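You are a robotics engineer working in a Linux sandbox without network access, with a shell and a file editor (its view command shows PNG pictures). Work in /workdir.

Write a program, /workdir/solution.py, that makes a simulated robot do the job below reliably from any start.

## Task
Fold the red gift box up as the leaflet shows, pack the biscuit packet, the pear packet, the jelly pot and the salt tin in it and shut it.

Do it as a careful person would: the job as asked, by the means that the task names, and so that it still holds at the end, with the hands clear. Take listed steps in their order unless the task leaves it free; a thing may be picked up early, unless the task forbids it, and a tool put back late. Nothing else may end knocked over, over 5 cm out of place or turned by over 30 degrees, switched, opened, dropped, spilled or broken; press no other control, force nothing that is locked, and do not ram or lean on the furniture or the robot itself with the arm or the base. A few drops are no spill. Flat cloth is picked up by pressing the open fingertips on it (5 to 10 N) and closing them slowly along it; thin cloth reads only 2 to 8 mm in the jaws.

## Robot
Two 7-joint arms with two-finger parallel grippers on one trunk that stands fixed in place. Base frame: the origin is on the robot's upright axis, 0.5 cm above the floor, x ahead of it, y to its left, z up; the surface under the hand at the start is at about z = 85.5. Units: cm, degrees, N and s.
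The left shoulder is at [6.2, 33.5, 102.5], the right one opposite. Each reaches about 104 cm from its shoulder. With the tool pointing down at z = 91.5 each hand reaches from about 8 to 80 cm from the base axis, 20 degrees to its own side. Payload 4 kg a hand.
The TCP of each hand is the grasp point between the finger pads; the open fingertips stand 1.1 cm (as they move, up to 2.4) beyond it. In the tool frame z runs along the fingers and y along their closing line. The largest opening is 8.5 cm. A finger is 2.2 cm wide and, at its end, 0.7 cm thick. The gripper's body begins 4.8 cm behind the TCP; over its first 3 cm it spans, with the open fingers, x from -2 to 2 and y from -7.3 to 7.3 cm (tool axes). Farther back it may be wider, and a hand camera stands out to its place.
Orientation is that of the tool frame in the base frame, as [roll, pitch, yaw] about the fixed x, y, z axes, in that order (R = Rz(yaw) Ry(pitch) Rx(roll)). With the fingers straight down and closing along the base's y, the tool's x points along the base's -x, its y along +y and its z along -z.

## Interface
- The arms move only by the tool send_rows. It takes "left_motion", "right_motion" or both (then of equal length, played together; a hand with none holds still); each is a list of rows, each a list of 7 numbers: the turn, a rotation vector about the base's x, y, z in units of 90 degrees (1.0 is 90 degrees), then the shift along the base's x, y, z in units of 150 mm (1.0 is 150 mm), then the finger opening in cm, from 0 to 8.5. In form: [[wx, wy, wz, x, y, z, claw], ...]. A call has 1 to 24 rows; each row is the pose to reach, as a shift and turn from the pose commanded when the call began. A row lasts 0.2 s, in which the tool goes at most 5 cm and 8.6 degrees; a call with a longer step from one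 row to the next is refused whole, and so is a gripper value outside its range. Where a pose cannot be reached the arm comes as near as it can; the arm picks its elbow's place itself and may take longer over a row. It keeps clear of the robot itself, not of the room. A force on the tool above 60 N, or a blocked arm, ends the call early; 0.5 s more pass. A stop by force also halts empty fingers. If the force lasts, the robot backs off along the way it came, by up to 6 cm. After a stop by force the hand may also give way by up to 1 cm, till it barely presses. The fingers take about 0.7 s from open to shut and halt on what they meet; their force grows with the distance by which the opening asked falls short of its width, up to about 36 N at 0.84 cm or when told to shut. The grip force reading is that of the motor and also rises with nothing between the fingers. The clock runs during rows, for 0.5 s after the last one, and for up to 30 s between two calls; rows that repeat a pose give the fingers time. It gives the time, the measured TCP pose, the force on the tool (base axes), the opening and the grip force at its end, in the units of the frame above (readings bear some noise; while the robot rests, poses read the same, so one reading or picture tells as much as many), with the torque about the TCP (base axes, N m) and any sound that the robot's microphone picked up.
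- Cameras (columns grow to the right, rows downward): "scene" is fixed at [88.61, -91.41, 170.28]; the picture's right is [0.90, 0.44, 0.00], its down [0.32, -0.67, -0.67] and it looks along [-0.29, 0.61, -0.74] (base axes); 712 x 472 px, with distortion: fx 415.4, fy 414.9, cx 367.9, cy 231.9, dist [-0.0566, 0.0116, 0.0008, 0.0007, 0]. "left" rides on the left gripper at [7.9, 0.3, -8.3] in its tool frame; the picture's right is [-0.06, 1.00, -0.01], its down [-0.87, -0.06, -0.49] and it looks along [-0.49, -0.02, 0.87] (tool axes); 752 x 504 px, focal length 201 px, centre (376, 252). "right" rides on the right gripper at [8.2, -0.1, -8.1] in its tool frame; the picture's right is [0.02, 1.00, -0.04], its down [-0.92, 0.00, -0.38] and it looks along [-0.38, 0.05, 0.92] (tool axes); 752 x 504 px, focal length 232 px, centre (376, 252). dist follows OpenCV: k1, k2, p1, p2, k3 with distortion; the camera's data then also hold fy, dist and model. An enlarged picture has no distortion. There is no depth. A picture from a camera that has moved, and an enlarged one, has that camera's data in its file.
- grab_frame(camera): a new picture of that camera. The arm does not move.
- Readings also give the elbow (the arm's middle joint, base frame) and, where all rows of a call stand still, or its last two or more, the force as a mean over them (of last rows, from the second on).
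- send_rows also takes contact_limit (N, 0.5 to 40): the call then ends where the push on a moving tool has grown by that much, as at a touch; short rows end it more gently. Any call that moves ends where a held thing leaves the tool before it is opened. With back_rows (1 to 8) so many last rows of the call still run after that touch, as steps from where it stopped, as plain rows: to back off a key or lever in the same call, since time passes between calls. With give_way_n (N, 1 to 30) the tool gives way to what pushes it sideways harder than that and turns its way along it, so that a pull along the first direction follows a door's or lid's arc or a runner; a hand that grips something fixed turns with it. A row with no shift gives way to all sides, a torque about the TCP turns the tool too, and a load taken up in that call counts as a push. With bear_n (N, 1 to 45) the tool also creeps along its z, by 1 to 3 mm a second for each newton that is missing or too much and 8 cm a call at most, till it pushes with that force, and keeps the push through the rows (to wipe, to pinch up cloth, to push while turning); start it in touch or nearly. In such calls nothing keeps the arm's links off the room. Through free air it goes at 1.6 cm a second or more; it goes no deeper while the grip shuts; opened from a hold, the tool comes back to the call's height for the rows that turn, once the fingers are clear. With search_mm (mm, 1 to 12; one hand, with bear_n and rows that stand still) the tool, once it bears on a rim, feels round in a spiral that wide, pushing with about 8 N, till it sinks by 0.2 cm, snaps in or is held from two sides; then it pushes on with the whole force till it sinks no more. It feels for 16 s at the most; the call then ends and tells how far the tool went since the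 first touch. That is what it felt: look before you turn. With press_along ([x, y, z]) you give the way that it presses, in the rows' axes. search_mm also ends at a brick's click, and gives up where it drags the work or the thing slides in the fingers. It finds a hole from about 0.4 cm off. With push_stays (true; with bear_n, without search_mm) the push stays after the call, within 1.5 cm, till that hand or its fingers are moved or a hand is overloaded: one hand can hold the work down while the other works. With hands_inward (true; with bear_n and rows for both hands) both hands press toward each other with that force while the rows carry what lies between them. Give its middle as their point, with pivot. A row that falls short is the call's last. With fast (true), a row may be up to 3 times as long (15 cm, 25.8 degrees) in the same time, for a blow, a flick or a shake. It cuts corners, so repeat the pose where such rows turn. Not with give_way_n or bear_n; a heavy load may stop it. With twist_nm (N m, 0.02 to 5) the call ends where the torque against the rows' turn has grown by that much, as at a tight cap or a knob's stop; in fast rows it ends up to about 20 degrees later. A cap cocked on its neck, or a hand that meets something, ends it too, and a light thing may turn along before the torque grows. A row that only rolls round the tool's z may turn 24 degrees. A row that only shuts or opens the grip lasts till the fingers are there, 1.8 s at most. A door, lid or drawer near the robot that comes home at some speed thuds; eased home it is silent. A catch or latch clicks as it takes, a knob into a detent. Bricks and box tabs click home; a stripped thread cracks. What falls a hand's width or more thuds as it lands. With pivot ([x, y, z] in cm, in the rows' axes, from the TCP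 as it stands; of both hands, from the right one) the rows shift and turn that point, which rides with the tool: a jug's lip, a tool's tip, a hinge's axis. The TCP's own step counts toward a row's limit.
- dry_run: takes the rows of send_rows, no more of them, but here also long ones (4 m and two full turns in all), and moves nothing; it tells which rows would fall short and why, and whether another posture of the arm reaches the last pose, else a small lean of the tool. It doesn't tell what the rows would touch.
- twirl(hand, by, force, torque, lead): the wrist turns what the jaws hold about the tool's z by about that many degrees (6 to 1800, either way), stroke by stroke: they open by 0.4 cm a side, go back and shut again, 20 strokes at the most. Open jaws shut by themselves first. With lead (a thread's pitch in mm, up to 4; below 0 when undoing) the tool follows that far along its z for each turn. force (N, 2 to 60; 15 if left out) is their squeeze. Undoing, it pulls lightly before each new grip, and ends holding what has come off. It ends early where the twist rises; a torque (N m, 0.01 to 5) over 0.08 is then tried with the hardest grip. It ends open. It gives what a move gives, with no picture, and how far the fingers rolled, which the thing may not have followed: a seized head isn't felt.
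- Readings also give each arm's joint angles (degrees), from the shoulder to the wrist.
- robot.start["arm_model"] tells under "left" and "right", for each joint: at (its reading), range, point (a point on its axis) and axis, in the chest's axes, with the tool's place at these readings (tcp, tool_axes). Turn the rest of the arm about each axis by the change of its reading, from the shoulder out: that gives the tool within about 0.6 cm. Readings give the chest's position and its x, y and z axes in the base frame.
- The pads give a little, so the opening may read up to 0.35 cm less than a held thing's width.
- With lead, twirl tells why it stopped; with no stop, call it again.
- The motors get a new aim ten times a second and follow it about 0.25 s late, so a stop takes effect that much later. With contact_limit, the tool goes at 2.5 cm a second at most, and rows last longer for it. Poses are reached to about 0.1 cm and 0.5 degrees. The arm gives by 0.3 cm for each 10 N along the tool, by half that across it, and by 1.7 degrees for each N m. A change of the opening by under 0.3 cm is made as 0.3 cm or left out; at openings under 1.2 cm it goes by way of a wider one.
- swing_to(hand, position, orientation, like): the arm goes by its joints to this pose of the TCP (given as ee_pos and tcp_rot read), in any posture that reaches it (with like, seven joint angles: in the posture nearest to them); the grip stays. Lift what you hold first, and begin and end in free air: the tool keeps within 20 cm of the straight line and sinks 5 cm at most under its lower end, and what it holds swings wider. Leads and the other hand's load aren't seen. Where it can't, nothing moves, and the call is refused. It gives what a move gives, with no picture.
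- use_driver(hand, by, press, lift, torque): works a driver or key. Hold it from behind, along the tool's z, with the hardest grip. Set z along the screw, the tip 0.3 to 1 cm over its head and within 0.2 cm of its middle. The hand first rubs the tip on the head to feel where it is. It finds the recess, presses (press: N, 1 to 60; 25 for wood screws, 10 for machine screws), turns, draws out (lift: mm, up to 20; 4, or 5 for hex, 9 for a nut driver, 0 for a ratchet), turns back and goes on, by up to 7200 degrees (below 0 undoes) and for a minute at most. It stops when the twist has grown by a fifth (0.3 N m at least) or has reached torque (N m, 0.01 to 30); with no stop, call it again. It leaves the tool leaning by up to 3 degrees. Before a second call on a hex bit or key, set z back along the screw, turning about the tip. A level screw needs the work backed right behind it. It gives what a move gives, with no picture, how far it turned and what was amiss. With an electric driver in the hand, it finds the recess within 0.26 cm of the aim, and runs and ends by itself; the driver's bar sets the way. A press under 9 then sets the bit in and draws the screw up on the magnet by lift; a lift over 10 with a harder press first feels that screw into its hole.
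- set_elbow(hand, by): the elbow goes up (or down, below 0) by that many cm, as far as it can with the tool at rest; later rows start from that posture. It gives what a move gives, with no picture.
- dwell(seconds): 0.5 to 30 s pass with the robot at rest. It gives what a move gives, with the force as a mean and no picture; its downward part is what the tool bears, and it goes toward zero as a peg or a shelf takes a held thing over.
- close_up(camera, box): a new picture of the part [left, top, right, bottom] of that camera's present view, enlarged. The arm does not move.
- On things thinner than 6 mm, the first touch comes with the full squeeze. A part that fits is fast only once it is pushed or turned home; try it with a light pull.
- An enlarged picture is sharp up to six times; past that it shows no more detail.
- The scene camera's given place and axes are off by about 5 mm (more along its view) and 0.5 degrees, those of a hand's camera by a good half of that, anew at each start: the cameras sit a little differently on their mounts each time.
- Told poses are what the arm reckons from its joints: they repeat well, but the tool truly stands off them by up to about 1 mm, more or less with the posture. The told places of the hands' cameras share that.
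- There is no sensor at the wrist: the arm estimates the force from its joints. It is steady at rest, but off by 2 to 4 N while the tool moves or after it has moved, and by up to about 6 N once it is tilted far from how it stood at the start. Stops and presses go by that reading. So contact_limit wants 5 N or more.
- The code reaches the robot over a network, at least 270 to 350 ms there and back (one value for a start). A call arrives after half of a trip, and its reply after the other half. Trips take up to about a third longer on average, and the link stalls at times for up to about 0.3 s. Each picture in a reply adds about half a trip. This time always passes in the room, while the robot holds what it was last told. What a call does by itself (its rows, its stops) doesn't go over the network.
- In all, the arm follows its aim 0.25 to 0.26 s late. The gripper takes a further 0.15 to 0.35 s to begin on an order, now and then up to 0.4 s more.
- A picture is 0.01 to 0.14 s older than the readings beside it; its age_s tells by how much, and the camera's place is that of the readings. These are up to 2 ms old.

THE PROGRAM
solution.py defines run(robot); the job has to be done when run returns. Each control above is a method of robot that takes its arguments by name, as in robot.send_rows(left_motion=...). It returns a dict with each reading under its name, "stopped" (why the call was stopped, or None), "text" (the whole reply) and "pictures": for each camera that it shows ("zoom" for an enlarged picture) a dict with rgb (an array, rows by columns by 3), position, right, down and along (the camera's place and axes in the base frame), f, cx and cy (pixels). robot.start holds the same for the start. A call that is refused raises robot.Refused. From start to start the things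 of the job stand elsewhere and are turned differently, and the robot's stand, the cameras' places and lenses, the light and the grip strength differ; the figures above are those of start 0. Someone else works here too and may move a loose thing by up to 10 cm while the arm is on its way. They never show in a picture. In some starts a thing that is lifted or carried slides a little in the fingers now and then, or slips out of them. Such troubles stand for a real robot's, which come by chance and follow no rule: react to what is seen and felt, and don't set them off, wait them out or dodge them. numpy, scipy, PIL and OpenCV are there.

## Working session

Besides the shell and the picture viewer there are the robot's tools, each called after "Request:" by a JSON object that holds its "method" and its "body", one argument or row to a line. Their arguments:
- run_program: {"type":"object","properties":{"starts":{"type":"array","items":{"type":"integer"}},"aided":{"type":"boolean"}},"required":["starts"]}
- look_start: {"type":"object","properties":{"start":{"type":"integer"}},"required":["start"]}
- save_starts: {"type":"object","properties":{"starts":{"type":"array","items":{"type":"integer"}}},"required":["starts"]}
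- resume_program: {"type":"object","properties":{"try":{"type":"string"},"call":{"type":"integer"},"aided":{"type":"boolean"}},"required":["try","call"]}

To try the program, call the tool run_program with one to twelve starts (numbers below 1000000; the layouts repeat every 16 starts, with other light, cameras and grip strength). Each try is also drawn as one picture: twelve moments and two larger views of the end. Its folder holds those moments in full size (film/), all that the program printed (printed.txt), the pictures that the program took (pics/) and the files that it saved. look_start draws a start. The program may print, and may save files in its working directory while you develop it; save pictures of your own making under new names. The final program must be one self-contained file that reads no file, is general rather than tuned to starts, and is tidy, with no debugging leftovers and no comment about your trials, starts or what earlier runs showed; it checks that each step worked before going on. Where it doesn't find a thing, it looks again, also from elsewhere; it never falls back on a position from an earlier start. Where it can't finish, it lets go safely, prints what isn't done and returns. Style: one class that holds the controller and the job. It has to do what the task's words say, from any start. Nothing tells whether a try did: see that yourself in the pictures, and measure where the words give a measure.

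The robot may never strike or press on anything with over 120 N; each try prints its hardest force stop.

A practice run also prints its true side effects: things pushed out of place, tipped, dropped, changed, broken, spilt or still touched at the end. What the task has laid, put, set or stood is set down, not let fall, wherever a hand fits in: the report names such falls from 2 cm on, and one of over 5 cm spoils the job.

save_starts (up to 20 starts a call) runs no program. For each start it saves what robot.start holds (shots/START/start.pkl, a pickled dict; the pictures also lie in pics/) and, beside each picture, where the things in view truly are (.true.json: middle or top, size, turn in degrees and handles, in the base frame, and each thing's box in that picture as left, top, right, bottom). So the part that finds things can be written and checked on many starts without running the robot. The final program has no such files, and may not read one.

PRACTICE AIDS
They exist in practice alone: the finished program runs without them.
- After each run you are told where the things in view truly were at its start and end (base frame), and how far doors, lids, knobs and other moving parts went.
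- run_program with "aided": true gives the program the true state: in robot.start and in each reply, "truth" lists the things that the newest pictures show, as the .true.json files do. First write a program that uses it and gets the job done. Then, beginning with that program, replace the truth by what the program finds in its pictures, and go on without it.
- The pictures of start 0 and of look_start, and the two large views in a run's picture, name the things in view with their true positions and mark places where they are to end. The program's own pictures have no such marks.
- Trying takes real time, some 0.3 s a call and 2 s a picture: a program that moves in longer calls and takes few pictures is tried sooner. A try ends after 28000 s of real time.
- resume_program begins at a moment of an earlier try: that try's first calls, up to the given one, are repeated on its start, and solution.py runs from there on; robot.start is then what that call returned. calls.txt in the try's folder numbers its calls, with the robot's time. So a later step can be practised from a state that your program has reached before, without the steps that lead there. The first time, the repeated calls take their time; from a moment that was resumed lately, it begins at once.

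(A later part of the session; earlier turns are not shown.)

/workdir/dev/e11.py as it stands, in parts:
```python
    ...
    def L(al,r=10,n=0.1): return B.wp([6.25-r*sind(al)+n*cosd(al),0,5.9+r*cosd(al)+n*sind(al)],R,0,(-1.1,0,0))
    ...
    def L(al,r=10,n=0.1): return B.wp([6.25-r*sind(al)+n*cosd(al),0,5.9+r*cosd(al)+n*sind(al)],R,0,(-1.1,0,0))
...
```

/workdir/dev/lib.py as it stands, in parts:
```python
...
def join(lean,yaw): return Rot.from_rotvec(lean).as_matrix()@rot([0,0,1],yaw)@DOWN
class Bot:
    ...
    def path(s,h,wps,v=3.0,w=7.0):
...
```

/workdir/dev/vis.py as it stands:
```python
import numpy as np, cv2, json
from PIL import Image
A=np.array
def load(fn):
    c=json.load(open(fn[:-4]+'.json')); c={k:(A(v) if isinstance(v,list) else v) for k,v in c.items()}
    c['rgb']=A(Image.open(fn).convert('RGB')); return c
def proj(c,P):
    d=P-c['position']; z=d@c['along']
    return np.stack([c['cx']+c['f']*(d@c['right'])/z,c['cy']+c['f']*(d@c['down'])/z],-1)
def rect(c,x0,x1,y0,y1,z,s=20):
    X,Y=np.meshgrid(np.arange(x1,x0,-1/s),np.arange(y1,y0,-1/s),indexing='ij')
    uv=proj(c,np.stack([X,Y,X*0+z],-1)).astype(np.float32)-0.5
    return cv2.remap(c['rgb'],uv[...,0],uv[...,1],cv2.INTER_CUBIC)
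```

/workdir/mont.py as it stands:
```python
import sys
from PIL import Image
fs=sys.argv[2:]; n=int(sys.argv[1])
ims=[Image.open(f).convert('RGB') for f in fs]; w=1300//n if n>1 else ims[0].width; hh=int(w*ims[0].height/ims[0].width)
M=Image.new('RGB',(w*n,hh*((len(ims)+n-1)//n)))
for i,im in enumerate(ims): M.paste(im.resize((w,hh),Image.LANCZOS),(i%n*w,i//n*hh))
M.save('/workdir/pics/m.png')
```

Request:
{"method": "resume_program", "body": {
  "try": "037_start0",
  "call": 212,
  "aided": true
}}

```text
start 0: the program ran to its end; ended at 644 s after 38 calls; force stops 0; side effects: gb stars broken; the hand isn't clear of gb jelly; picture: runs/038_start0/film.png
truly, at the start (base frame, cm): red gift box middle [51.0, -11.0, 85.6], turned -90.0 degrees; biscuit packet middle [57.9, 25.7, 88.0], turned 13.0 degrees; red gift box inside top [51.4, -11.0, 85.7], turned -90.0 degrees; pear packet middle [58.0, 16.9, 87.9], turned 37.0 degrees; jelly pot middle [49.5, 16.2, 88.5], turned 45.0 degrees; salt tin middle [47.8, 25.2, 88.0], turned 12.0 degrees; red gift box front wall middle [42.0, -11.0, 85.6], turned to 0.0 degrees (shut 90.0, open 0.0); red gift box left front ear middle [42.2, 1.6, 85.6], turned to -0.0 degrees (shut 90.0, open 0.0); red gift box right front ear middle [42.1, -23.5, 85.6], turned to -0.0 degrees (shut 90.0, open 0.0); red gift box left outer wall middle [51.1, 2.0, 85.6], turned to 0.0 degrees (shut 90.0, open 0.0); red gift box right outer wall middle [50.9, -24.0, 85.6], turned to 0.0 degrees (shut 90.0, open 0.0); red gift box left wall top middle [51.1, 5.1, 85.6], turned to 0.0 degrees (shut 90.0, open 0.0); red gift box right wall top middle [50.9, -27.1, 85.6], turned to 0.0 degrees (shut 90.0, open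 0.0); red gift box left inner wall middle [51.1, 8.2, 85.6], turned to 0.0 degrees (shut 90.0, open 0.0); red gift box back wall middle [60.0, -11.1, 85.6], turned to -0.0 degrees (shut 90.0, open 0.0); red gift box right inner wall middle [50.9, -30.2, 85.6], turned to 0.0 degrees (shut 90.0, open 0.0)
truly, at the end (base frame, cm): red gift box middle [50.3, -10.0, 85.6], turned -90.0 degrees; salt tin middle [47.9, 22.6, 89.0], turned 5.0 degrees; red gift box back wall middle [56.4, -10.0, 88.5], turned to 90.5 degrees (shut 90.0, open 0.0); red gift box lid middle [50.4, -10.0, 91.2], turned to 91.5 degrees (shut 90.0, open 0.0); red gift box right back ear middle [53.6, -19.8, 88.3], turned to 89.6 degrees (shut 90.0, open 0.0); red gift box right inner wall middle [50.2, -19.6, 88.6], turned to 91.5 degrees (shut 90.0, open 0.0); red gift box right wall top middle [50.2, -19.8, 91.4], turned to 88.8 degrees (shut 90.0, open 0.0); red gift box right outer wall middle [50.2, -20.1, 88.5], turned to 89.6 degrees (shut 90.0, open 0.0); red gift box left lid wing middle [50.3, -0.8, 89.0], turned to 91.5 degrees (shut 90.0, open 0.0); red gift box left inner wall middle [50.4, -0.3, 88.6], turned to 90.6 degrees (shut 90.0, open 0.0); red gift box left wall top middle [50.4, -0.1, 91.4], turned to 89.4 degrees (shut 90.0, open 0.0); red gift box left outer wall middle [50.4, 0.1, 88.5], turned to 89.6 degrees (shut 90.0, open 0.0); red gift box front wall middle [44.2, -9.9, 88.5], turned to 89.4 degrees (shut 90.0, open 0.0); juice glass middle [69.9, 6.8, 89.6], turned 114.0 degrees; orange half middle [84.2, 8.5, 88.6], turned 83.0 degrees; serving board middle [55.1, 21.7, 86.1], turned -98.0 degrees
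truly, parts that move: red gift box front wall turns from 90 (shut) to 0 (open) degrees: 0 at the start, 0 to 89.4 on the way, 89.4 at the end; red gift box left front ear turns from 90 (shut) to 0 (open) degrees: -0 at the start, -0 to 89.5 on the way, 89.5 at the end; red gift box right front ear turns from 90 (shut) to 0 (open) degrees: -0 at the start, -0 to -0 on the way, -0 at the end; red gift box left outer wall turns from 90 (shut) to 0 (open) degrees: 0 at the start, 0 to 89.6 on the way, 89.6 at the end; red gift box right outer wall turns from 90 (shut) to 0 (open) degrees: 0 at the start, 0 to 89.6 on the way, 89.6 at the end; red gift box left wall top turns from 90 (shut) to 0 (open) degrees: 0 at the start, 0 to 89.5 on the way, 89.4 at the end; red gift box right wall top turns from 90 (shut) to 0 (open) degrees: 0 at the start, 0 to 88.9 on the way, 88.8 at the end; red gift box left inner wall turns from 90 (shut) to 0 (open) degrees: 0 at the start, 0 to 90.7 on the way, 90.6 at the end
1.5 LW=91.5 RW=91.1 BW=91.3 FW=89.4 box[-0.3, -0.0, 0.1] 0 t0
back r[4.02, -0.09, 15.54] F[1.1, -0.2, -0.3] g0.0 LID=51.3 TF=61.5 LW=91.5 RW=91.1 BW=91.3 box[-0.3, -0.0, 0.1] 0 t0
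stop r[7.51, -0.01, 2.94] F[0.9, -0.9, -1.2] g0.0 LID=51.3 LW=91.5 RW=91.1 BW=91.3 box[0.0, 0.0, 0.1] 0 t0
(50, 62) l[-6.79, -0.05, 12.33] F[-0.9, 0.3, 1.6] g0.0 LID=51.3 TF=61.5 LW=91.5 RW=91.1 BW=91.3 FW=89.4 box[0.0, 0.0, 0.1] 0 t0
(54, 70) l[-7.12, -0.05, 11.09] F[-0.5, 0.6, 1.9] g0.0 LID=56 TF=67.6 LW=91.5 RW=91.1 BW=90.9 FW=89.4 box[0.0, 0.0, 0.1] 0 t0
(58, 80) l[-7.14, -0.1, 9.87] F[-1.9, -1.3, 2.2] g0.0 LID=61.4 TF=71.9 LW=91.5 RW=91.1 BW=90.7 FW=89.4 box[0.3, 0.0, 0.1] 1 t0
(59, 95) l[-6.51, -0.07, 9.26] F[-3.9, -0.3, 1.9] g0.0 LID=62.6 TF=90.9 LW=91.5 RW=91.1 BW=90.3 FW=89.4 box[0.3, 0.0, 0.1] 1 t0
(60, 109) l[-5.97, -0.06, 8.77] F[-3.6, -0.5, 3.2] g0.0 LID=64.1 TF=108.4 LW=91.5 RW=91.1 BW=90.2 FW=89.4 box[0.3, 0.0, 0.1] 1 t0
(66, 109) l[-6.18, -0.04, 7.66] F[-2.7, -0.6, 1.7] g0.0 LID=69.8 TF=109.3 LW=91.5 RW=91.1 BW=90.2 FW=89.4 box[0.3, 0.0, 0.1] 1 t0
(71, 109) l[-6.35, -0.07, 6.61] F[-2.7, -0.4, 1.9] g0.0 LID=75 TF=108.6 LW=91.5 RW=91.1 BW=90.2 FW=89.4 box[0.3, 0.0, 0.1] 1 t0
(72, 100) l[-6.73, -0.0, 6.36] F[-1.0, 0.4, 0.7] g0.0 LID=76.3 TF=99.3 LW=91.5 RW=91.1 BW=90.2 FW=89.4 box[0.3, 0.0, 0.1] 0 t0
(72, 90) l[-7.21, -0.09, 6.54] F[0.7, 0.1, 1.4] g0.0 LID=75.9 TF=99.5 LW=91.5 RW=91.1 BW=90.2 FW=89.4 box[0.2, 0.0, 0.1] 1 t0
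off l[-7.02, -0.07, 11.74] F[0.5, 0.6, 0.0] g0.0 LID=75.9 TF=99.5 LW=91.5 RW=91.1 BW=90.2 FW=89.4 box[0.2, 0.0, 0.1] 1 t0
70 l[-2.99, -0.08, 9.91] F[0.7, 0.4, 2.6] g0.0 LID=75.9 TF=99.5 LW=91.5 RW=91.1 BW=90.2 FW=89.4 box[0.2, 0.0, 0.1] 1 t0
78 l[-3.4, -0.03, 8.52] F[0.2, -0.4, 2.7] g0.0 LID=77.6 TF=98.8 LW=91.5 RW=91.1 BW=90.2 FW=89.4 box[0.2, 0.0, 0.1] 1 t0
84 l[-3.54, -0.03, 7.29] F[-0.2, -0.0, 1.9] g0.0 LID=83.9 TF=94.9 LW=91.5 RW=91.1 BW=90.4 FW=89.4 box[0.2, 0.0, 0.1] 1 t0
88 l[-3.56, -0.03, 6.51] F[0.6, -0.8, 2.7] g0.0 LID=88.1 TF=91.4 LW=91.5 RW=91.1 BW=90.4 FW=89.4 box[0.2, 0.0, 0.1] 1 t0
90 l[-3.55, -0.04, 6.22] F[0.7, -0.7, 3.1] g0.0 LID=89.6 TF=90 LW=91.5 RW=91.1 BW=90.4 FW=89.4 box[0.2, 0.0, 0.1] 1 t0
92 l[-3.55, -0.02, 5.85] F[0.2, -0.7, 4.4] g0.0 LID=91.5 TF=88 LW=91.5 RW=91.1 BW=90.5 FW=89.4 box[0.2, 0.0, 0.1] 1 t0
up l[-0.98, -0.01, 13.18] F[-0.2, 0.5, -0.3] g0.0 LID=91.5 LW=91.5 RW=91.1 BW=90.5 FW=89.4 box[0.2, 0.0, 0.1] 1 t0
up l[-0.95, -0.0, 13.24] F[-0.9, 0.8, 0.1] g0.0 LID=91.5 LW=91.5 RW=91.1 BW=90.5 box[0.2, 0.0, 0.1] 1 t0
```

```bash
cd /workdir && head -9 $(./last)/printed.txt; python3 mont.py 3 $(./last)/pics/*.png $(./last)/film/11*.png
```

```text
-20 r[10.87, -0.0, 15.39] F[1.6, 0.1, -0.1] g0.0 LID=-15.5 TF=61.5 LW=91.5 RW=91.1 BW=90.1 box[0.0, 0.0, 0.1] 0 t0
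0 r[7.47, 0.01, 16.09] F[-0.1, 0.7, -0.7] g0.0 LID=-1 TF=61.5 LW=91.5 RW=91.1 BW=91.3 box[0.0, 0.0, 0.1] 0 t0
20 r[3.96, -0.0, 15.49] F[1.5, 1.4, 0.2] g0.0 LID=17.4 TF=61.5 LW=91.5 RW=91.1 BW=91.3 FW=89.4 box[0.0, 0.0, 0.1] 0 t0
35 r[1.69, -0.0, 14.32] F[1.2, -1.5, -0.2] g0.0 LID=31.8 TF=61.5 LW=91.5 RW=91.1 BW=91.3 FW=89.4 box[-0.2, -0.0, 0.1] 0 t0
50 r[-0.28, -0.05, 12.58] F[1.2, -0.3, 0.0] g0.0 LID=47.1 TF=61.5 LW=91.5 RW=91.1 BW=91.3 FW=89.4 box[-0.3, -0.0, 0.1] 0 t0
65 r[-1.69, -0.02, 10.35] F[0.5, -0.4, -0.2] g0.0 LID=62.9 TF=61.5 LW=91.5 RW=91.1 BW=91.3 FW=89.4 box[-0.3, -0.0, 0.1] 0 t0
75 r[-2.27, -0.05, 8.77] F[-0.4, 0.3, 0.6] g0.0 LID=73.4 TF=61.5 LW=91.5 RW=91.1 BW=91.3 FW=89.4 box[-0.3, -0.0, 0.1] 0 t0
83 r[-2.58, -0.06, 7.36] F[1.8, 0.1, 1.4] g0.0 LID=82.1 TF=61.5 LW=91.5 RW=91.1 BW=91.3 FW=89.4 box[-0.3, -0.0, 0.1] 0 t0
back r[4.02, -0.09, 15.54] F[1.1, -0.2, -0.3] g0.0 LID=51.3 TF=61.5 LW=91.5 RW=91.1 BW=91.3 box[-0.3, -0.0, 0.1] 0 t0
```

View /workdir/pics/m.png

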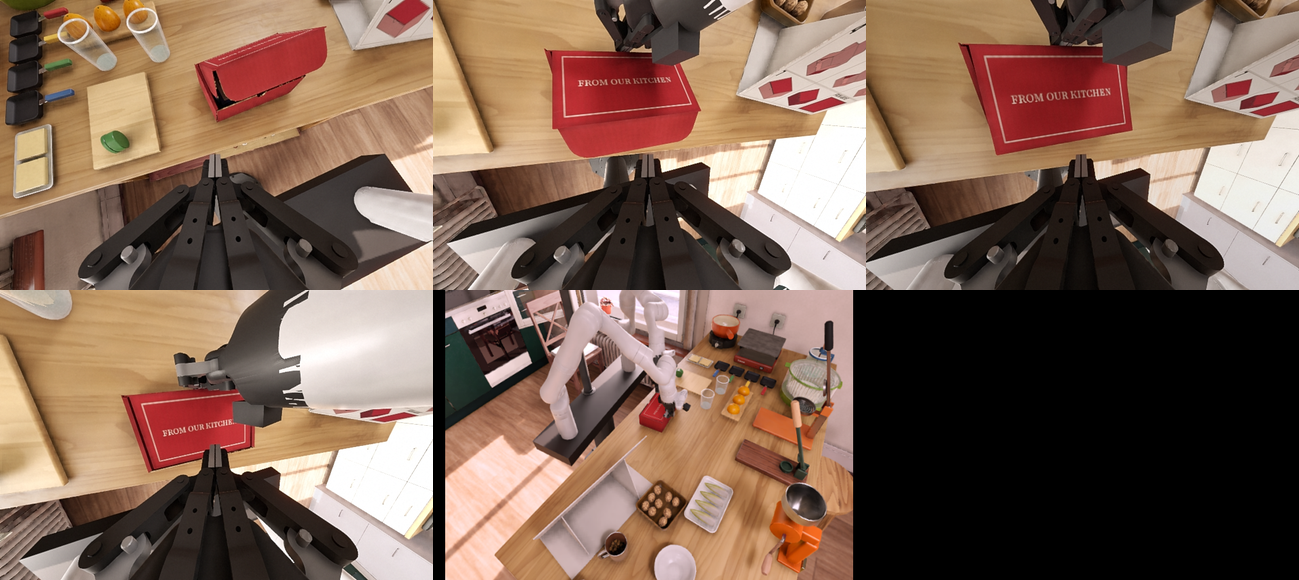

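Request:
{"method": "save_starts", "body": {
  "starts": [16,30,46]
}}

```text
shots/16: start.pkl, pics/000_scene.true.json, pics/000_right.true.json, pics/000_left.true.json
shots/30: start.pkl, pics/000_scene.true.json, pics/000_right.true.json, pics/000_left.true.json
shots/46: start.pkl, pics/000_scene.true.json, pics/000_right.true.json, pics/000_left.true.json
```

```bash
cd /workdir && python3 - <<'EOF'
import json,pickle,numpy as np,cv2
from PIL import Image
for s in (0,16,14,30,46):
    t=json.load(open(f'shots/{s}/pics/000_scene.true.json'))['things']; d=pickle.load(open(f'shots/{s}/start.pkl','rb'))
    print(s,[(x['name'][:5],x['centre'],x['size'],x['yaw']) for x in t[:6] if 'centre' in x and 'size' in x],d['left_ee_pos'],d['right_ee_pos'])
print({k:(v if k!='rgb' else 0) for k,v in d['pictures']['left'].items()})
ims=[]
for s in range(16):
    d=pickle.load(open(f'shots/{s}/start.pkl','rb')); im=np.array(d['pictures']['right']['rgb']); f=cv2.GaussianBlur(im.astype(np.float32),(0,0),0.7)
    m=(f[...,0]>1.9*f[...,1]+5)&(f[...,2]>0.6*f[...,1])
    o=im.copy(); cs,_=cv2.findContours(m.astype(np.uint8),cv2.RETR_LIST,cv2.CHAIN_APPROX_NONE); cv2.drawContours(o,cs,-1,(0,255,255),2)
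    ims.append(cv2.resize(o,(376,252),interpolation=cv2.INTER_AREA))
Image.fromarray(np.vstack([np.hstack(ims[i*4:i*4+4]) for i in range(4)])).save('pics/m.png')
EOF
```

```text
0 [('red g', [51.0, -11.0, 85.6], [20.1, 12.2, 0.2], -90.0), ('biscu', [57.9, 25.7, 88.0], [7.9, 4.8, 2.5], 13.0), ('pear ', [58.0, 16.9, 87.9], [6.5, 3.7, 2.3], 37.0), ('jelly', [49.5, 16.2, 88.5], [4.8, 4.8, 3.4], 45.0), ('salt ', [47.8, 25.2, 88.0], [4.5, 4.5, 2.5], 12.0)] [32.35, 19.03, 118.62] [36.28, -9.93, 115.63]
16 [('red g', [51.0, -11.0, 85.6], [20.1, 12.2, 0.2], -90.0), ('biscu', [57.9, 25.7, 88.0], [7.9, 4.8, 2.5], 13.0), ('pear ', [58.0, 16.9, 87.9], [6.5, 3.7, 2.3], 37.0), ('jelly', [49.5, 16.2, 88.5], [4.8, 4.8, 3.4], 45.0), ('salt ', [47.8, 25.2, 88.0], [4.5, 4.5, 2.5], 12.0)] [43.76, 32.32, 109.46] [44.75, -10.54, 109.0]
14 [('red g', [54.8, -33.6, 86.7], [20.1, 12.2, 0.2], -114.0), ('biscu', [51.1, 11.8, 89.0], [7.5, 4.5, 2.4], 42.0), ('pear ', [57.1, 8.6, 89.1], [7.5, 4.3, 2.6], -123.0), ('jelly', [53.1, -0.1, 89.5], [4.8, 4.8, 3.3], -129.0), ('salt ', [45.0, 1.3, 89.2], [5.2, 5.2, 2.7], -50.0)] [44.86, 10.08, 107.85] [45.88, -29.06, 110.04]
30 [('red g', [54.8, -33.6, 86.7], [20.1, 12.2, 0.2], -114.0), ('biscu', [51.1, 11.8, 89.0], [7.5, 4.5, 2.4], 42.0), ('pear ', [57.1, 8.6, 89.1], [7.5, 4.3, 2.6], -123.0), ('jelly', [53.1, -0.1, 89.5], [4.8, 4.8, 3.3], -129.0), ('salt ', [45.0, 1.3, 89.2], [5.2, 5.2, 2.7], -50.0)] [53.92, 6.72, 112.74] [38.82, -24.65, 112.48]
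46 [('red g', [54.8, -33.6, 86.7], [20.1, 12.2, 0.2], -114.0), ('biscu', [51.1, 11.8, 89.0], [7.5, 4.5, 2.4], 42.0), ('pear ', [57.1, 8.6, 89.1], [7.5, 4.3, 2.6], -123.0), ('jelly', [53.1, -0.1, 89.5], [4.8, 4.8, 3.3], -129.0), ('salt ', [45.0, 1.3, 89.2], [5.2, 5.2, 2.7], -50.0)] [44.93, 9.59, 107.87] [35.91, -28.78, 114.4]
{'position': array([ 37.01,   9.23, 115.79]), 'right': array([-0.0848,  0.9958, -0.0345]), 'down': array([0.9191, 0.0915, 0.3833]), 'along': array([ 3.849e-01,  7.000e-04, -9.229e-01]), 'f': 238.7, 'cx': 376.0, 'cy': 252.0, 'age_s': 0.12, 'rgb': 0}
```

View /workdir/pics/m.png

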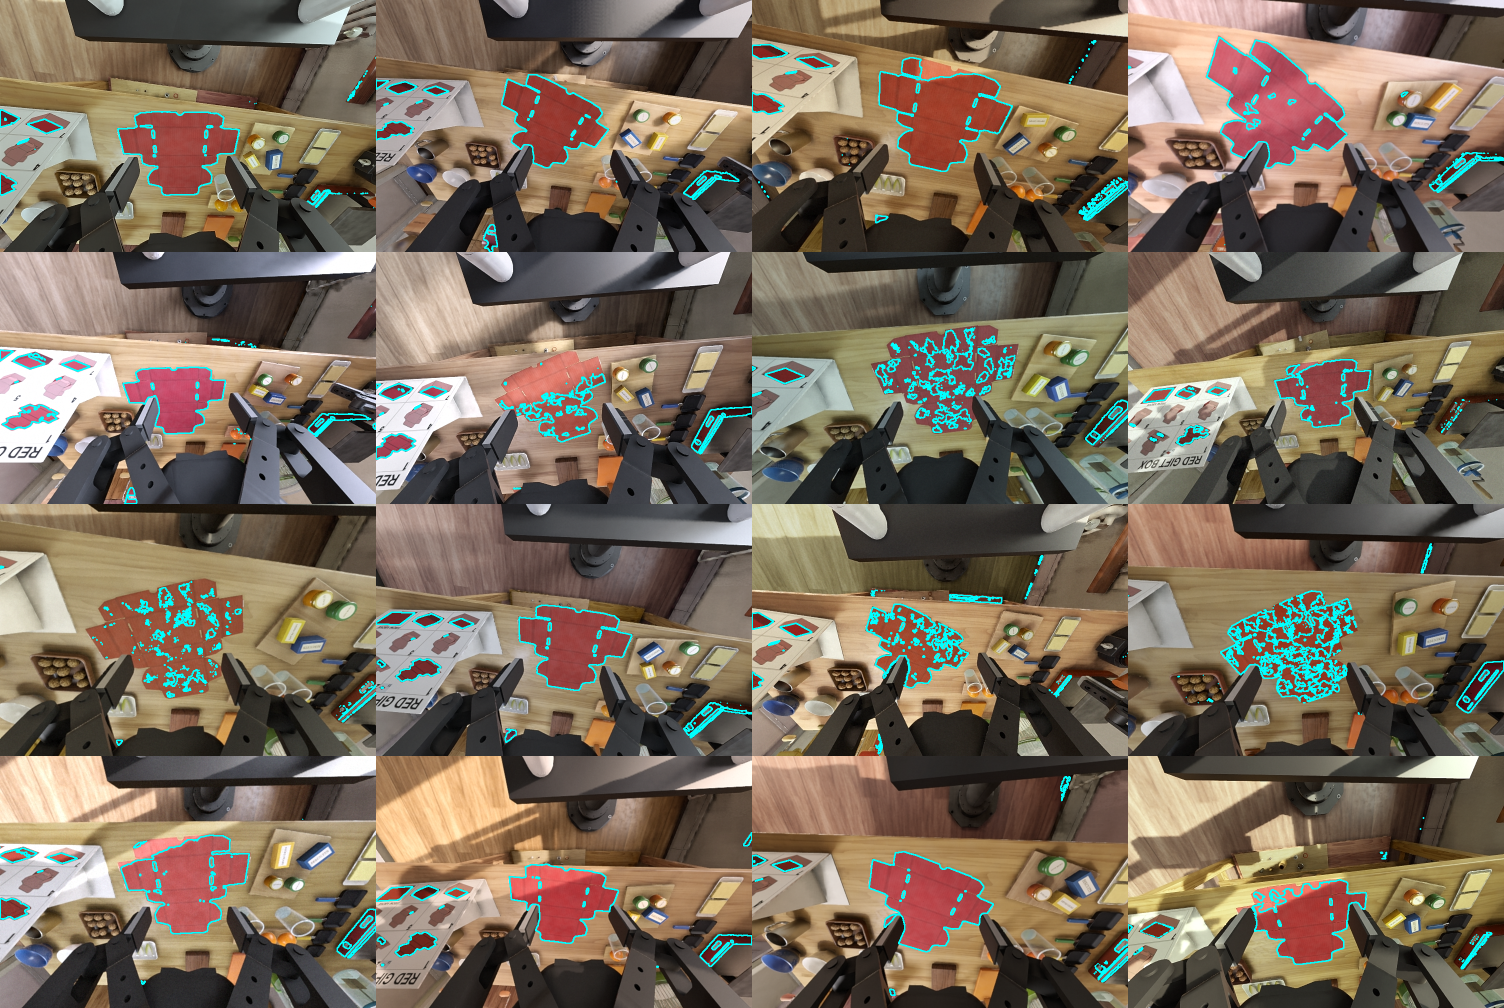

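```bash
cd /workdir && cat > dev/col.py <<'EOF'
import json,pickle,numpy as np,cv2,sys
sys.path.insert(0,'dev')
from vis import proj
from PIL import Image
A=np.array
half=A([[-11.93,1.3],[-11.94,9.7],[-11.77,10.11],[-11.59,13.01],[-10.15,15.57],[-6.7,15.55],[-5.86,16.4],[-5.57,22.06],[5.64,22.05],[5.92,16.4],[6.7,15.56],[10.17,15.57],[11.59,12.98],[11.73,10.8],[12.58,10.82],[13.7,12.06],[15.32,13.24],[17.18,14.26],[21.66,14.29],[23.41,9.39],[24.1,8.86],[27.6,8.85],[29.18,7.3],[29.14,0]])
out=np.r_[half,half[::-1]*[1,-1]]
ims=[]
for s in list(range(17))+[30,46]:
    d=pickle.load(open(f'shots/{s}/start.pkl','rb')); t=json.load(open(f'shots/{s}/pics/000_scene.true.json'))['things'][0]
    a=np.radians(t['yaw']+90); P=np.c_[out@A([[np.cos(a),np.sin(a)],[-np.sin(a),np.cos(a)]]),0*out[:,0]]+t['centre']; o=f'{s:2d}'
    for cam in ('right','left','scene'):
        c=d['pictures'][cam]; f=cv2.GaussianBlur(A(c['rgb']).astype(np.float32),(0,0),0.8)
        m=np.zeros(f.shape[:2],np.uint8); cv2.fillPoly(m,[proj(c,P).astype(np.int32)],1)
        i=cv2.erode(m,np.ones((7,7)))>0; b=(cv2.dilate(m,np.ones((31,31)))>0)&(cv2.dilate(m,np.ones((7,7)))==0)
        tb=np.median(f[b],0); L=np.log((f+8)/(tb+8)); e=L[...,0]-1.5*L[...,1]+0.5*L[...,2]
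        o+=f' | {cam[0]} card {np.percentile(e[i],[10,50]).round(2)} tab {np.percentile(e[b],[90,98]).round(2)}'
        if cam=='right' and s<16: ims.append(cv2.resize(np.clip(e*300+30,0,255).astype(np.uint8),(376,252),interpolation=cv2.INTER_AREA))
    print(o)
Image.fromarray(np.vstack([np.hstack(ims[i*4:i*4+4]) for i in range(4)])).save('pics/m.png')
EOF
python3 dev/col.py
```

```text
 0 | r card [0.73 0.79] tab [0.03 0.16] | l card [0.01 0.77] tab [0.03 0.04] | s card [0.75 0.84] tab [0.18 0.24]
 1 | r card [0.7  0.76] tab [0.06 0.1 ] | l card [0.68 0.72] tab [0.04 0.06] | s card [0.62 0.68] tab [0.08 0.2 ]
 2 | r card [0.53 0.66] tab [0.04 0.07] | l card [0.55 0.68] tab [0.04 0.06] | s card [0.59 0.64] tab [0.06 0.27]
 3 | r card [0.58 0.68] tab [0.04 0.14] | l card [0.56 0.66] tab [0.04 0.18] | s card [0.63 0.76] tab [0.04 0.19]
 4 | r card [0.87 0.98] tab [0.03 0.13] | l card [0.7  0.78] tab [0.02 0.33] | s card [0.79 0.89] tab [0.04 0.33]
 5 | r card [0.38 0.47] tab [0.06 0.12] | l card [-0.05  0.41] tab [0.02 0.05] | s card [0.42 0.53] tab [0.07 0.19]
 6 | r card [0.7  0.75] tab [0.06 0.17] | l card [0.62 0.67] tab [0.03 0.18] | s card [0.07 0.76] tab [0.06 0.16]
 7 | r card [0.74 0.8 ] tab [0.04 0.16] | l card [0.72 0.83] tab [0.03 0.05] | s card [0.96 1.02] tab [0.11 0.36]
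 8 | r card [0.43 0.47] tab [0.05 0.2 ] | l card [0.48 0.52] tab [0.03 0.1 ] | s card [0.52 0.55] tab [0.02 0.03]
 9 | r card [0.69 0.73] tab [0.03 0.11] | l card [0.02 0.71] tab [0.07 0.18] | s card [0.68 0.72] tab [0.16 0.19]
10 | r card [0.36 0.51] tab [0.04 0.09] | l card [0.51 0.56] tab [0.03 0.07] | s card [0.53 0.57] tab [0.07 1.08]
11 | r card [0.62 0.66] tab [0.05 0.2 ] | l card [0.48 0.51] tab [0.07 0.1 ] | s card [0.49 0.51] tab [0.04 0.25]
12 | r card [0.6  0.74] tab [0.05 0.19] | l card [0.68 0.79] tab [0.05 0.07] | s card [0.63 0.83] tab [0.26 0.75]
13 | r card [0.67 0.93] tab [0.02 0.15] | l card [0.65 0.94] tab [0.03 0.09] | s card [0.75 1.05] tab [0.06 0.4 ]
14 | r card [0.83 0.9 ] tab [0.08 0.21] | l card [0.78 0.85] tab [0.07 0.13] | s card [0.8  0.85] tab [0.03 0.14]
15 | r card [0.63 1.02] tab [0.11 0.35] | l card [0.06 0.92] tab [0.06 0.11] | s card [0.63 0.94] tab [0.21 0.3 ]
16 | r card [0.58 0.62] tab [0.05 0.2 ] | l card [0.54 0.58] tab [0.03 0.04] | s card [0.71 0.78] tab [0.04 0.19]
30 | r card [0.05 0.95] tab [0.02 0.07] | l card [0.9  0.97] tab [0.02 0.05] | s card [1.02 1.1 ] tab [0.03 0.08]
46 | r card [0.71 0.78] tab [0.01 0.1 ] | l card [0.68 0.73] tab [0.02 0.06] | s card [0.73 0.79] tab [0.02 0.55]
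```

View /workdir/pics/m.png

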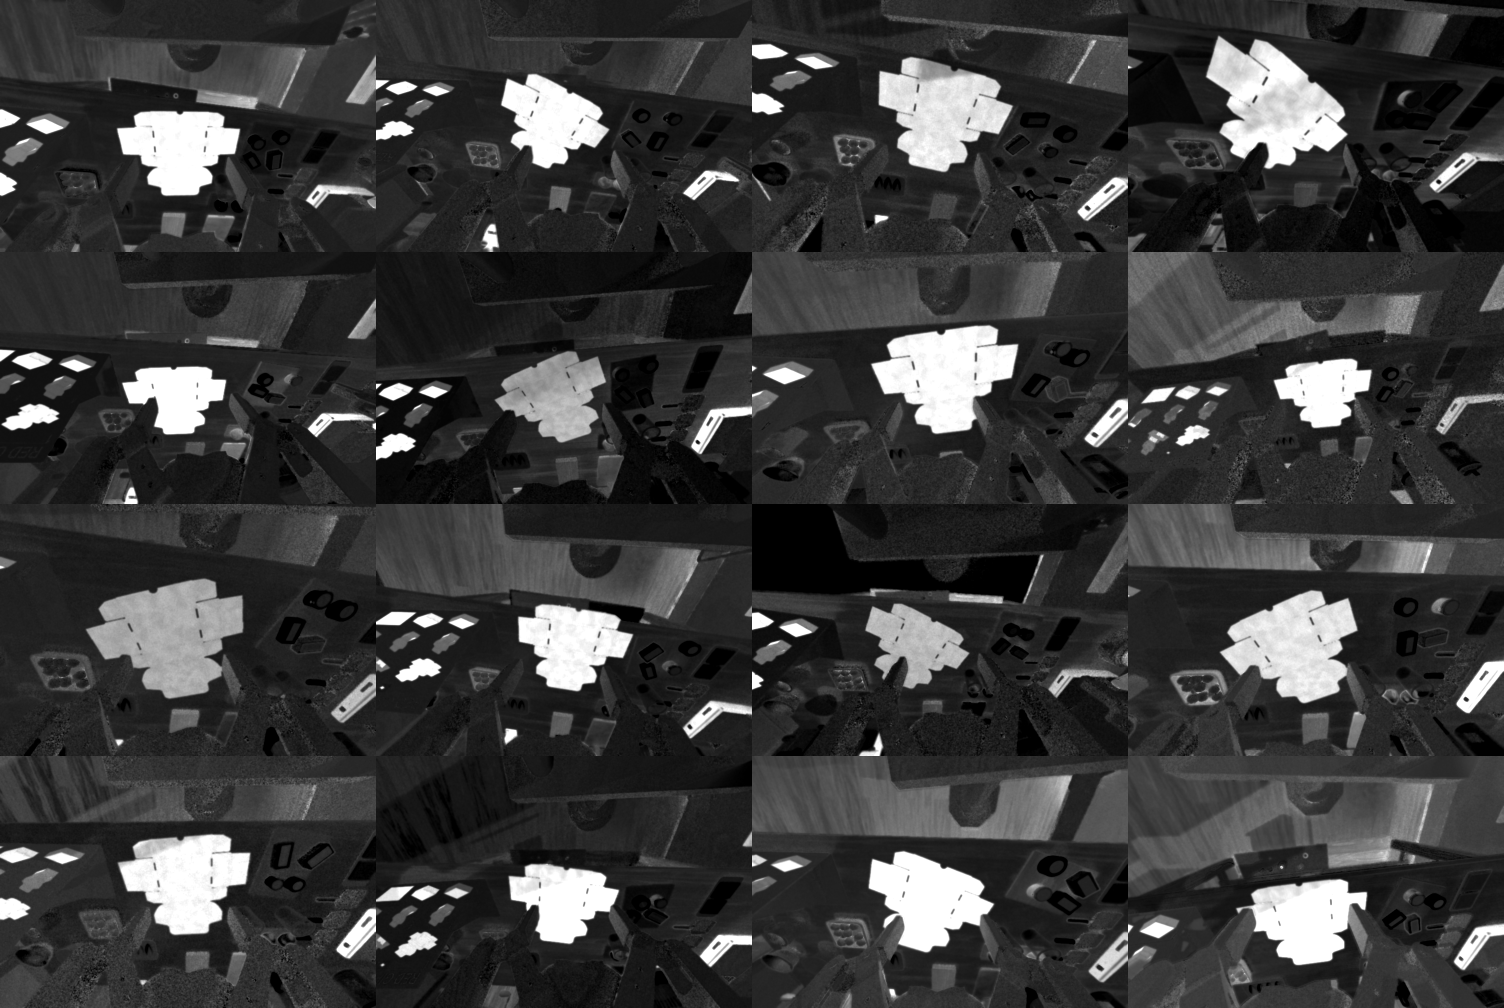

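```bash
cd /workdir && python3 - <<'EOF'
import json,numpy as np
A=np.array
def dist(t,P):
    a=np.radians(t['yaw']); d=(P-t['centre'][:2])@A([[np.cos(a),-np.sin(a)],[np.sin(a),np.cos(a)]])
    if 'packet' in t['name']: return np.linalg.norm(np.maximum(abs(d)-A(t['size'][:2])/2,0),axis=1)
    return np.linalg.norm(d,axis=1)-t['size'][0]/2
for s in range(16):
    T={}
    for c in ('scene','right','left'):
        for t in json.load(open(f'shots/{s}/pics/000_{c}.true.json'))['things']:
            if t['name'] in('biscuit packet','pear packet','jelly pot','salt tin'): T[t['name'][0]]=t
    o=f'{s}'
    for k in 'bp':
        t=T[k]; a=np.radians(t['yaw']); e=A([np.cos(a),np.sin(a)]); n=A([-e[1],e[0]])
        for sg in (1,-1):
            for d in np.arange(0,5,0.1):
                P=A([t['centre'][:2]+e*x+sg*n*(t['size'][1]/2+d) for x in (-1.6,0,1.6)])
                hit=[j for j in T if j!=k and dist(T[j],P).min()<=0]
                if hit: break
            o+=f' {k}{d:.1f}{"".join(hit)}'
    print(o,[ (T[k]['size'],T[k]['tilt']) for k in 'bpjs'])
EOF
```

```text
0 b4.9 b3.4p p4.3b p4.9 [([7.9, 4.8, 2.5], 0), ([6.5, 3.7, 2.3], 0), ([4.8, 4.8, 3.4], 0), ([4.5, 4.5, 2.5], 0)]
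1 b4.9 b4.9 p4.9 p4.9 [([7.4, 4.4, 2.7], 0), ([7.1, 4.0, 2.6], 0), ([4.3, 4.3, 3.1], 0), ([4.6, 4.6, 2.6], 0)]
2 b4.9 b4.9 p4.9 p4.0b [([7.6, 4.6, 2.5], 0), ([6.9, 3.9, 2.4], 0), ([4.6, 4.6, 3.4], 0), ([5.0, 5.0, 2.8], 0)]
3 b2.3p b4.9 p4.9 p4.9 [([7.6, 4.6, 2.7], 0), ([7.3, 4.2, 2.5], 0), ([4.7, 4.7, 3.1], 0), ([4.8, 4.8, 2.6], 0)]
4 b4.9 b4.9 p1.4s p4.9 [([7.4, 4.4, 2.7], 0), ([6.6, 3.8, 2.5], 0), ([4.4, 4.4, 3.3], 0), ([4.7, 4.7, 2.5], 0)]
5 b4.9 b4.9 p4.9 p4.9 [([7.4, 4.4, 2.5], 0), ([6.8, 3.9, 2.3], 0), ([4.7, 4.7, 3.0], 0), ([4.8, 4.8, 2.8], 0)]
6 b4.9 b4.9 p1.9b p4.9 [([7.8, 4.7, 2.7], 0), ([6.8, 3.9, 2.3], 0), ([4.2, 4.2, 3.2], 0), ([4.7, 4.7, 2.8], 0)]
7 b4.9 b1.7p p4.9 p1.7b [([8.0, 4.8, 2.4], 0), ([7.1, 4.0, 2.3], 0), ([4.3, 4.3, 3.0], 0), ([5.2, 5.2, 2.5], 0)]
8 b4.9 b4.9 p4.9 p4.9 [([7.0, 4.2, 2.7], 0), ([6.9, 3.9, 2.3], 0), ([4.3, 4.3, 3.1], 0), ([4.9, 4.9, 2.6], 0)]
9 b4.9 b4.9 p4.9 p3.8j [([7.1, 4.2, 2.6], 0), ([6.8, 3.9, 2.4], 0), ([4.5, 4.5, 3.3], 0), ([4.9, 4.9, 2.4], 0)]
10 b4.9 b4.9 p4.9 p3.8b [([7.3, 4.4, 2.4], 0), ([6.5, 3.7, 2.5], 0), ([4.4, 4.4, 3.3], 0), ([4.7, 4.7, 2.7], 0)]
11 b4.9 b4.9 p2.1b p4.9 [([7.3, 4.4, 2.8], 0), ([7.3, 4.2, 2.5], 0), ([4.6, 4.6, 3.3], 0), ([4.9, 4.9, 2.6], 0)]
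12 b4.9 b4.9 p4.5b p4.9 [([7.0, 4.2, 2.8], 0), ([7.4, 4.2, 2.3], 0), ([4.2, 4.2, 3.4], 0), ([4.5, 4.5, 2.8], 0)]
13 b4.9 b4.9 p4.9 p4.9 [([8.1, 4.9, 2.5], 0), ([7.0, 4.0, 2.3], 0), ([4.2, 4.2, 3.3], 0), ([4.9, 4.9, 2.7], 0)]
14 b4.9 b2.2p p4.9 p1.8b [([7.5, 4.5, 2.4], 0), ([7.5, 4.3, 2.6], 0), ([4.8, 4.8, 3.3], 0), ([5.2, 5.2, 2.7], 0)]
15 b4.9 b4.9 p4.9 p4.3b [([7.2, 4.3, 2.6], 0), ([6.6, 3.8, 2.4], 0), ([4.6, 4.6, 3.3], 0), ([4.8, 4.8, 2.8], 0)]
```

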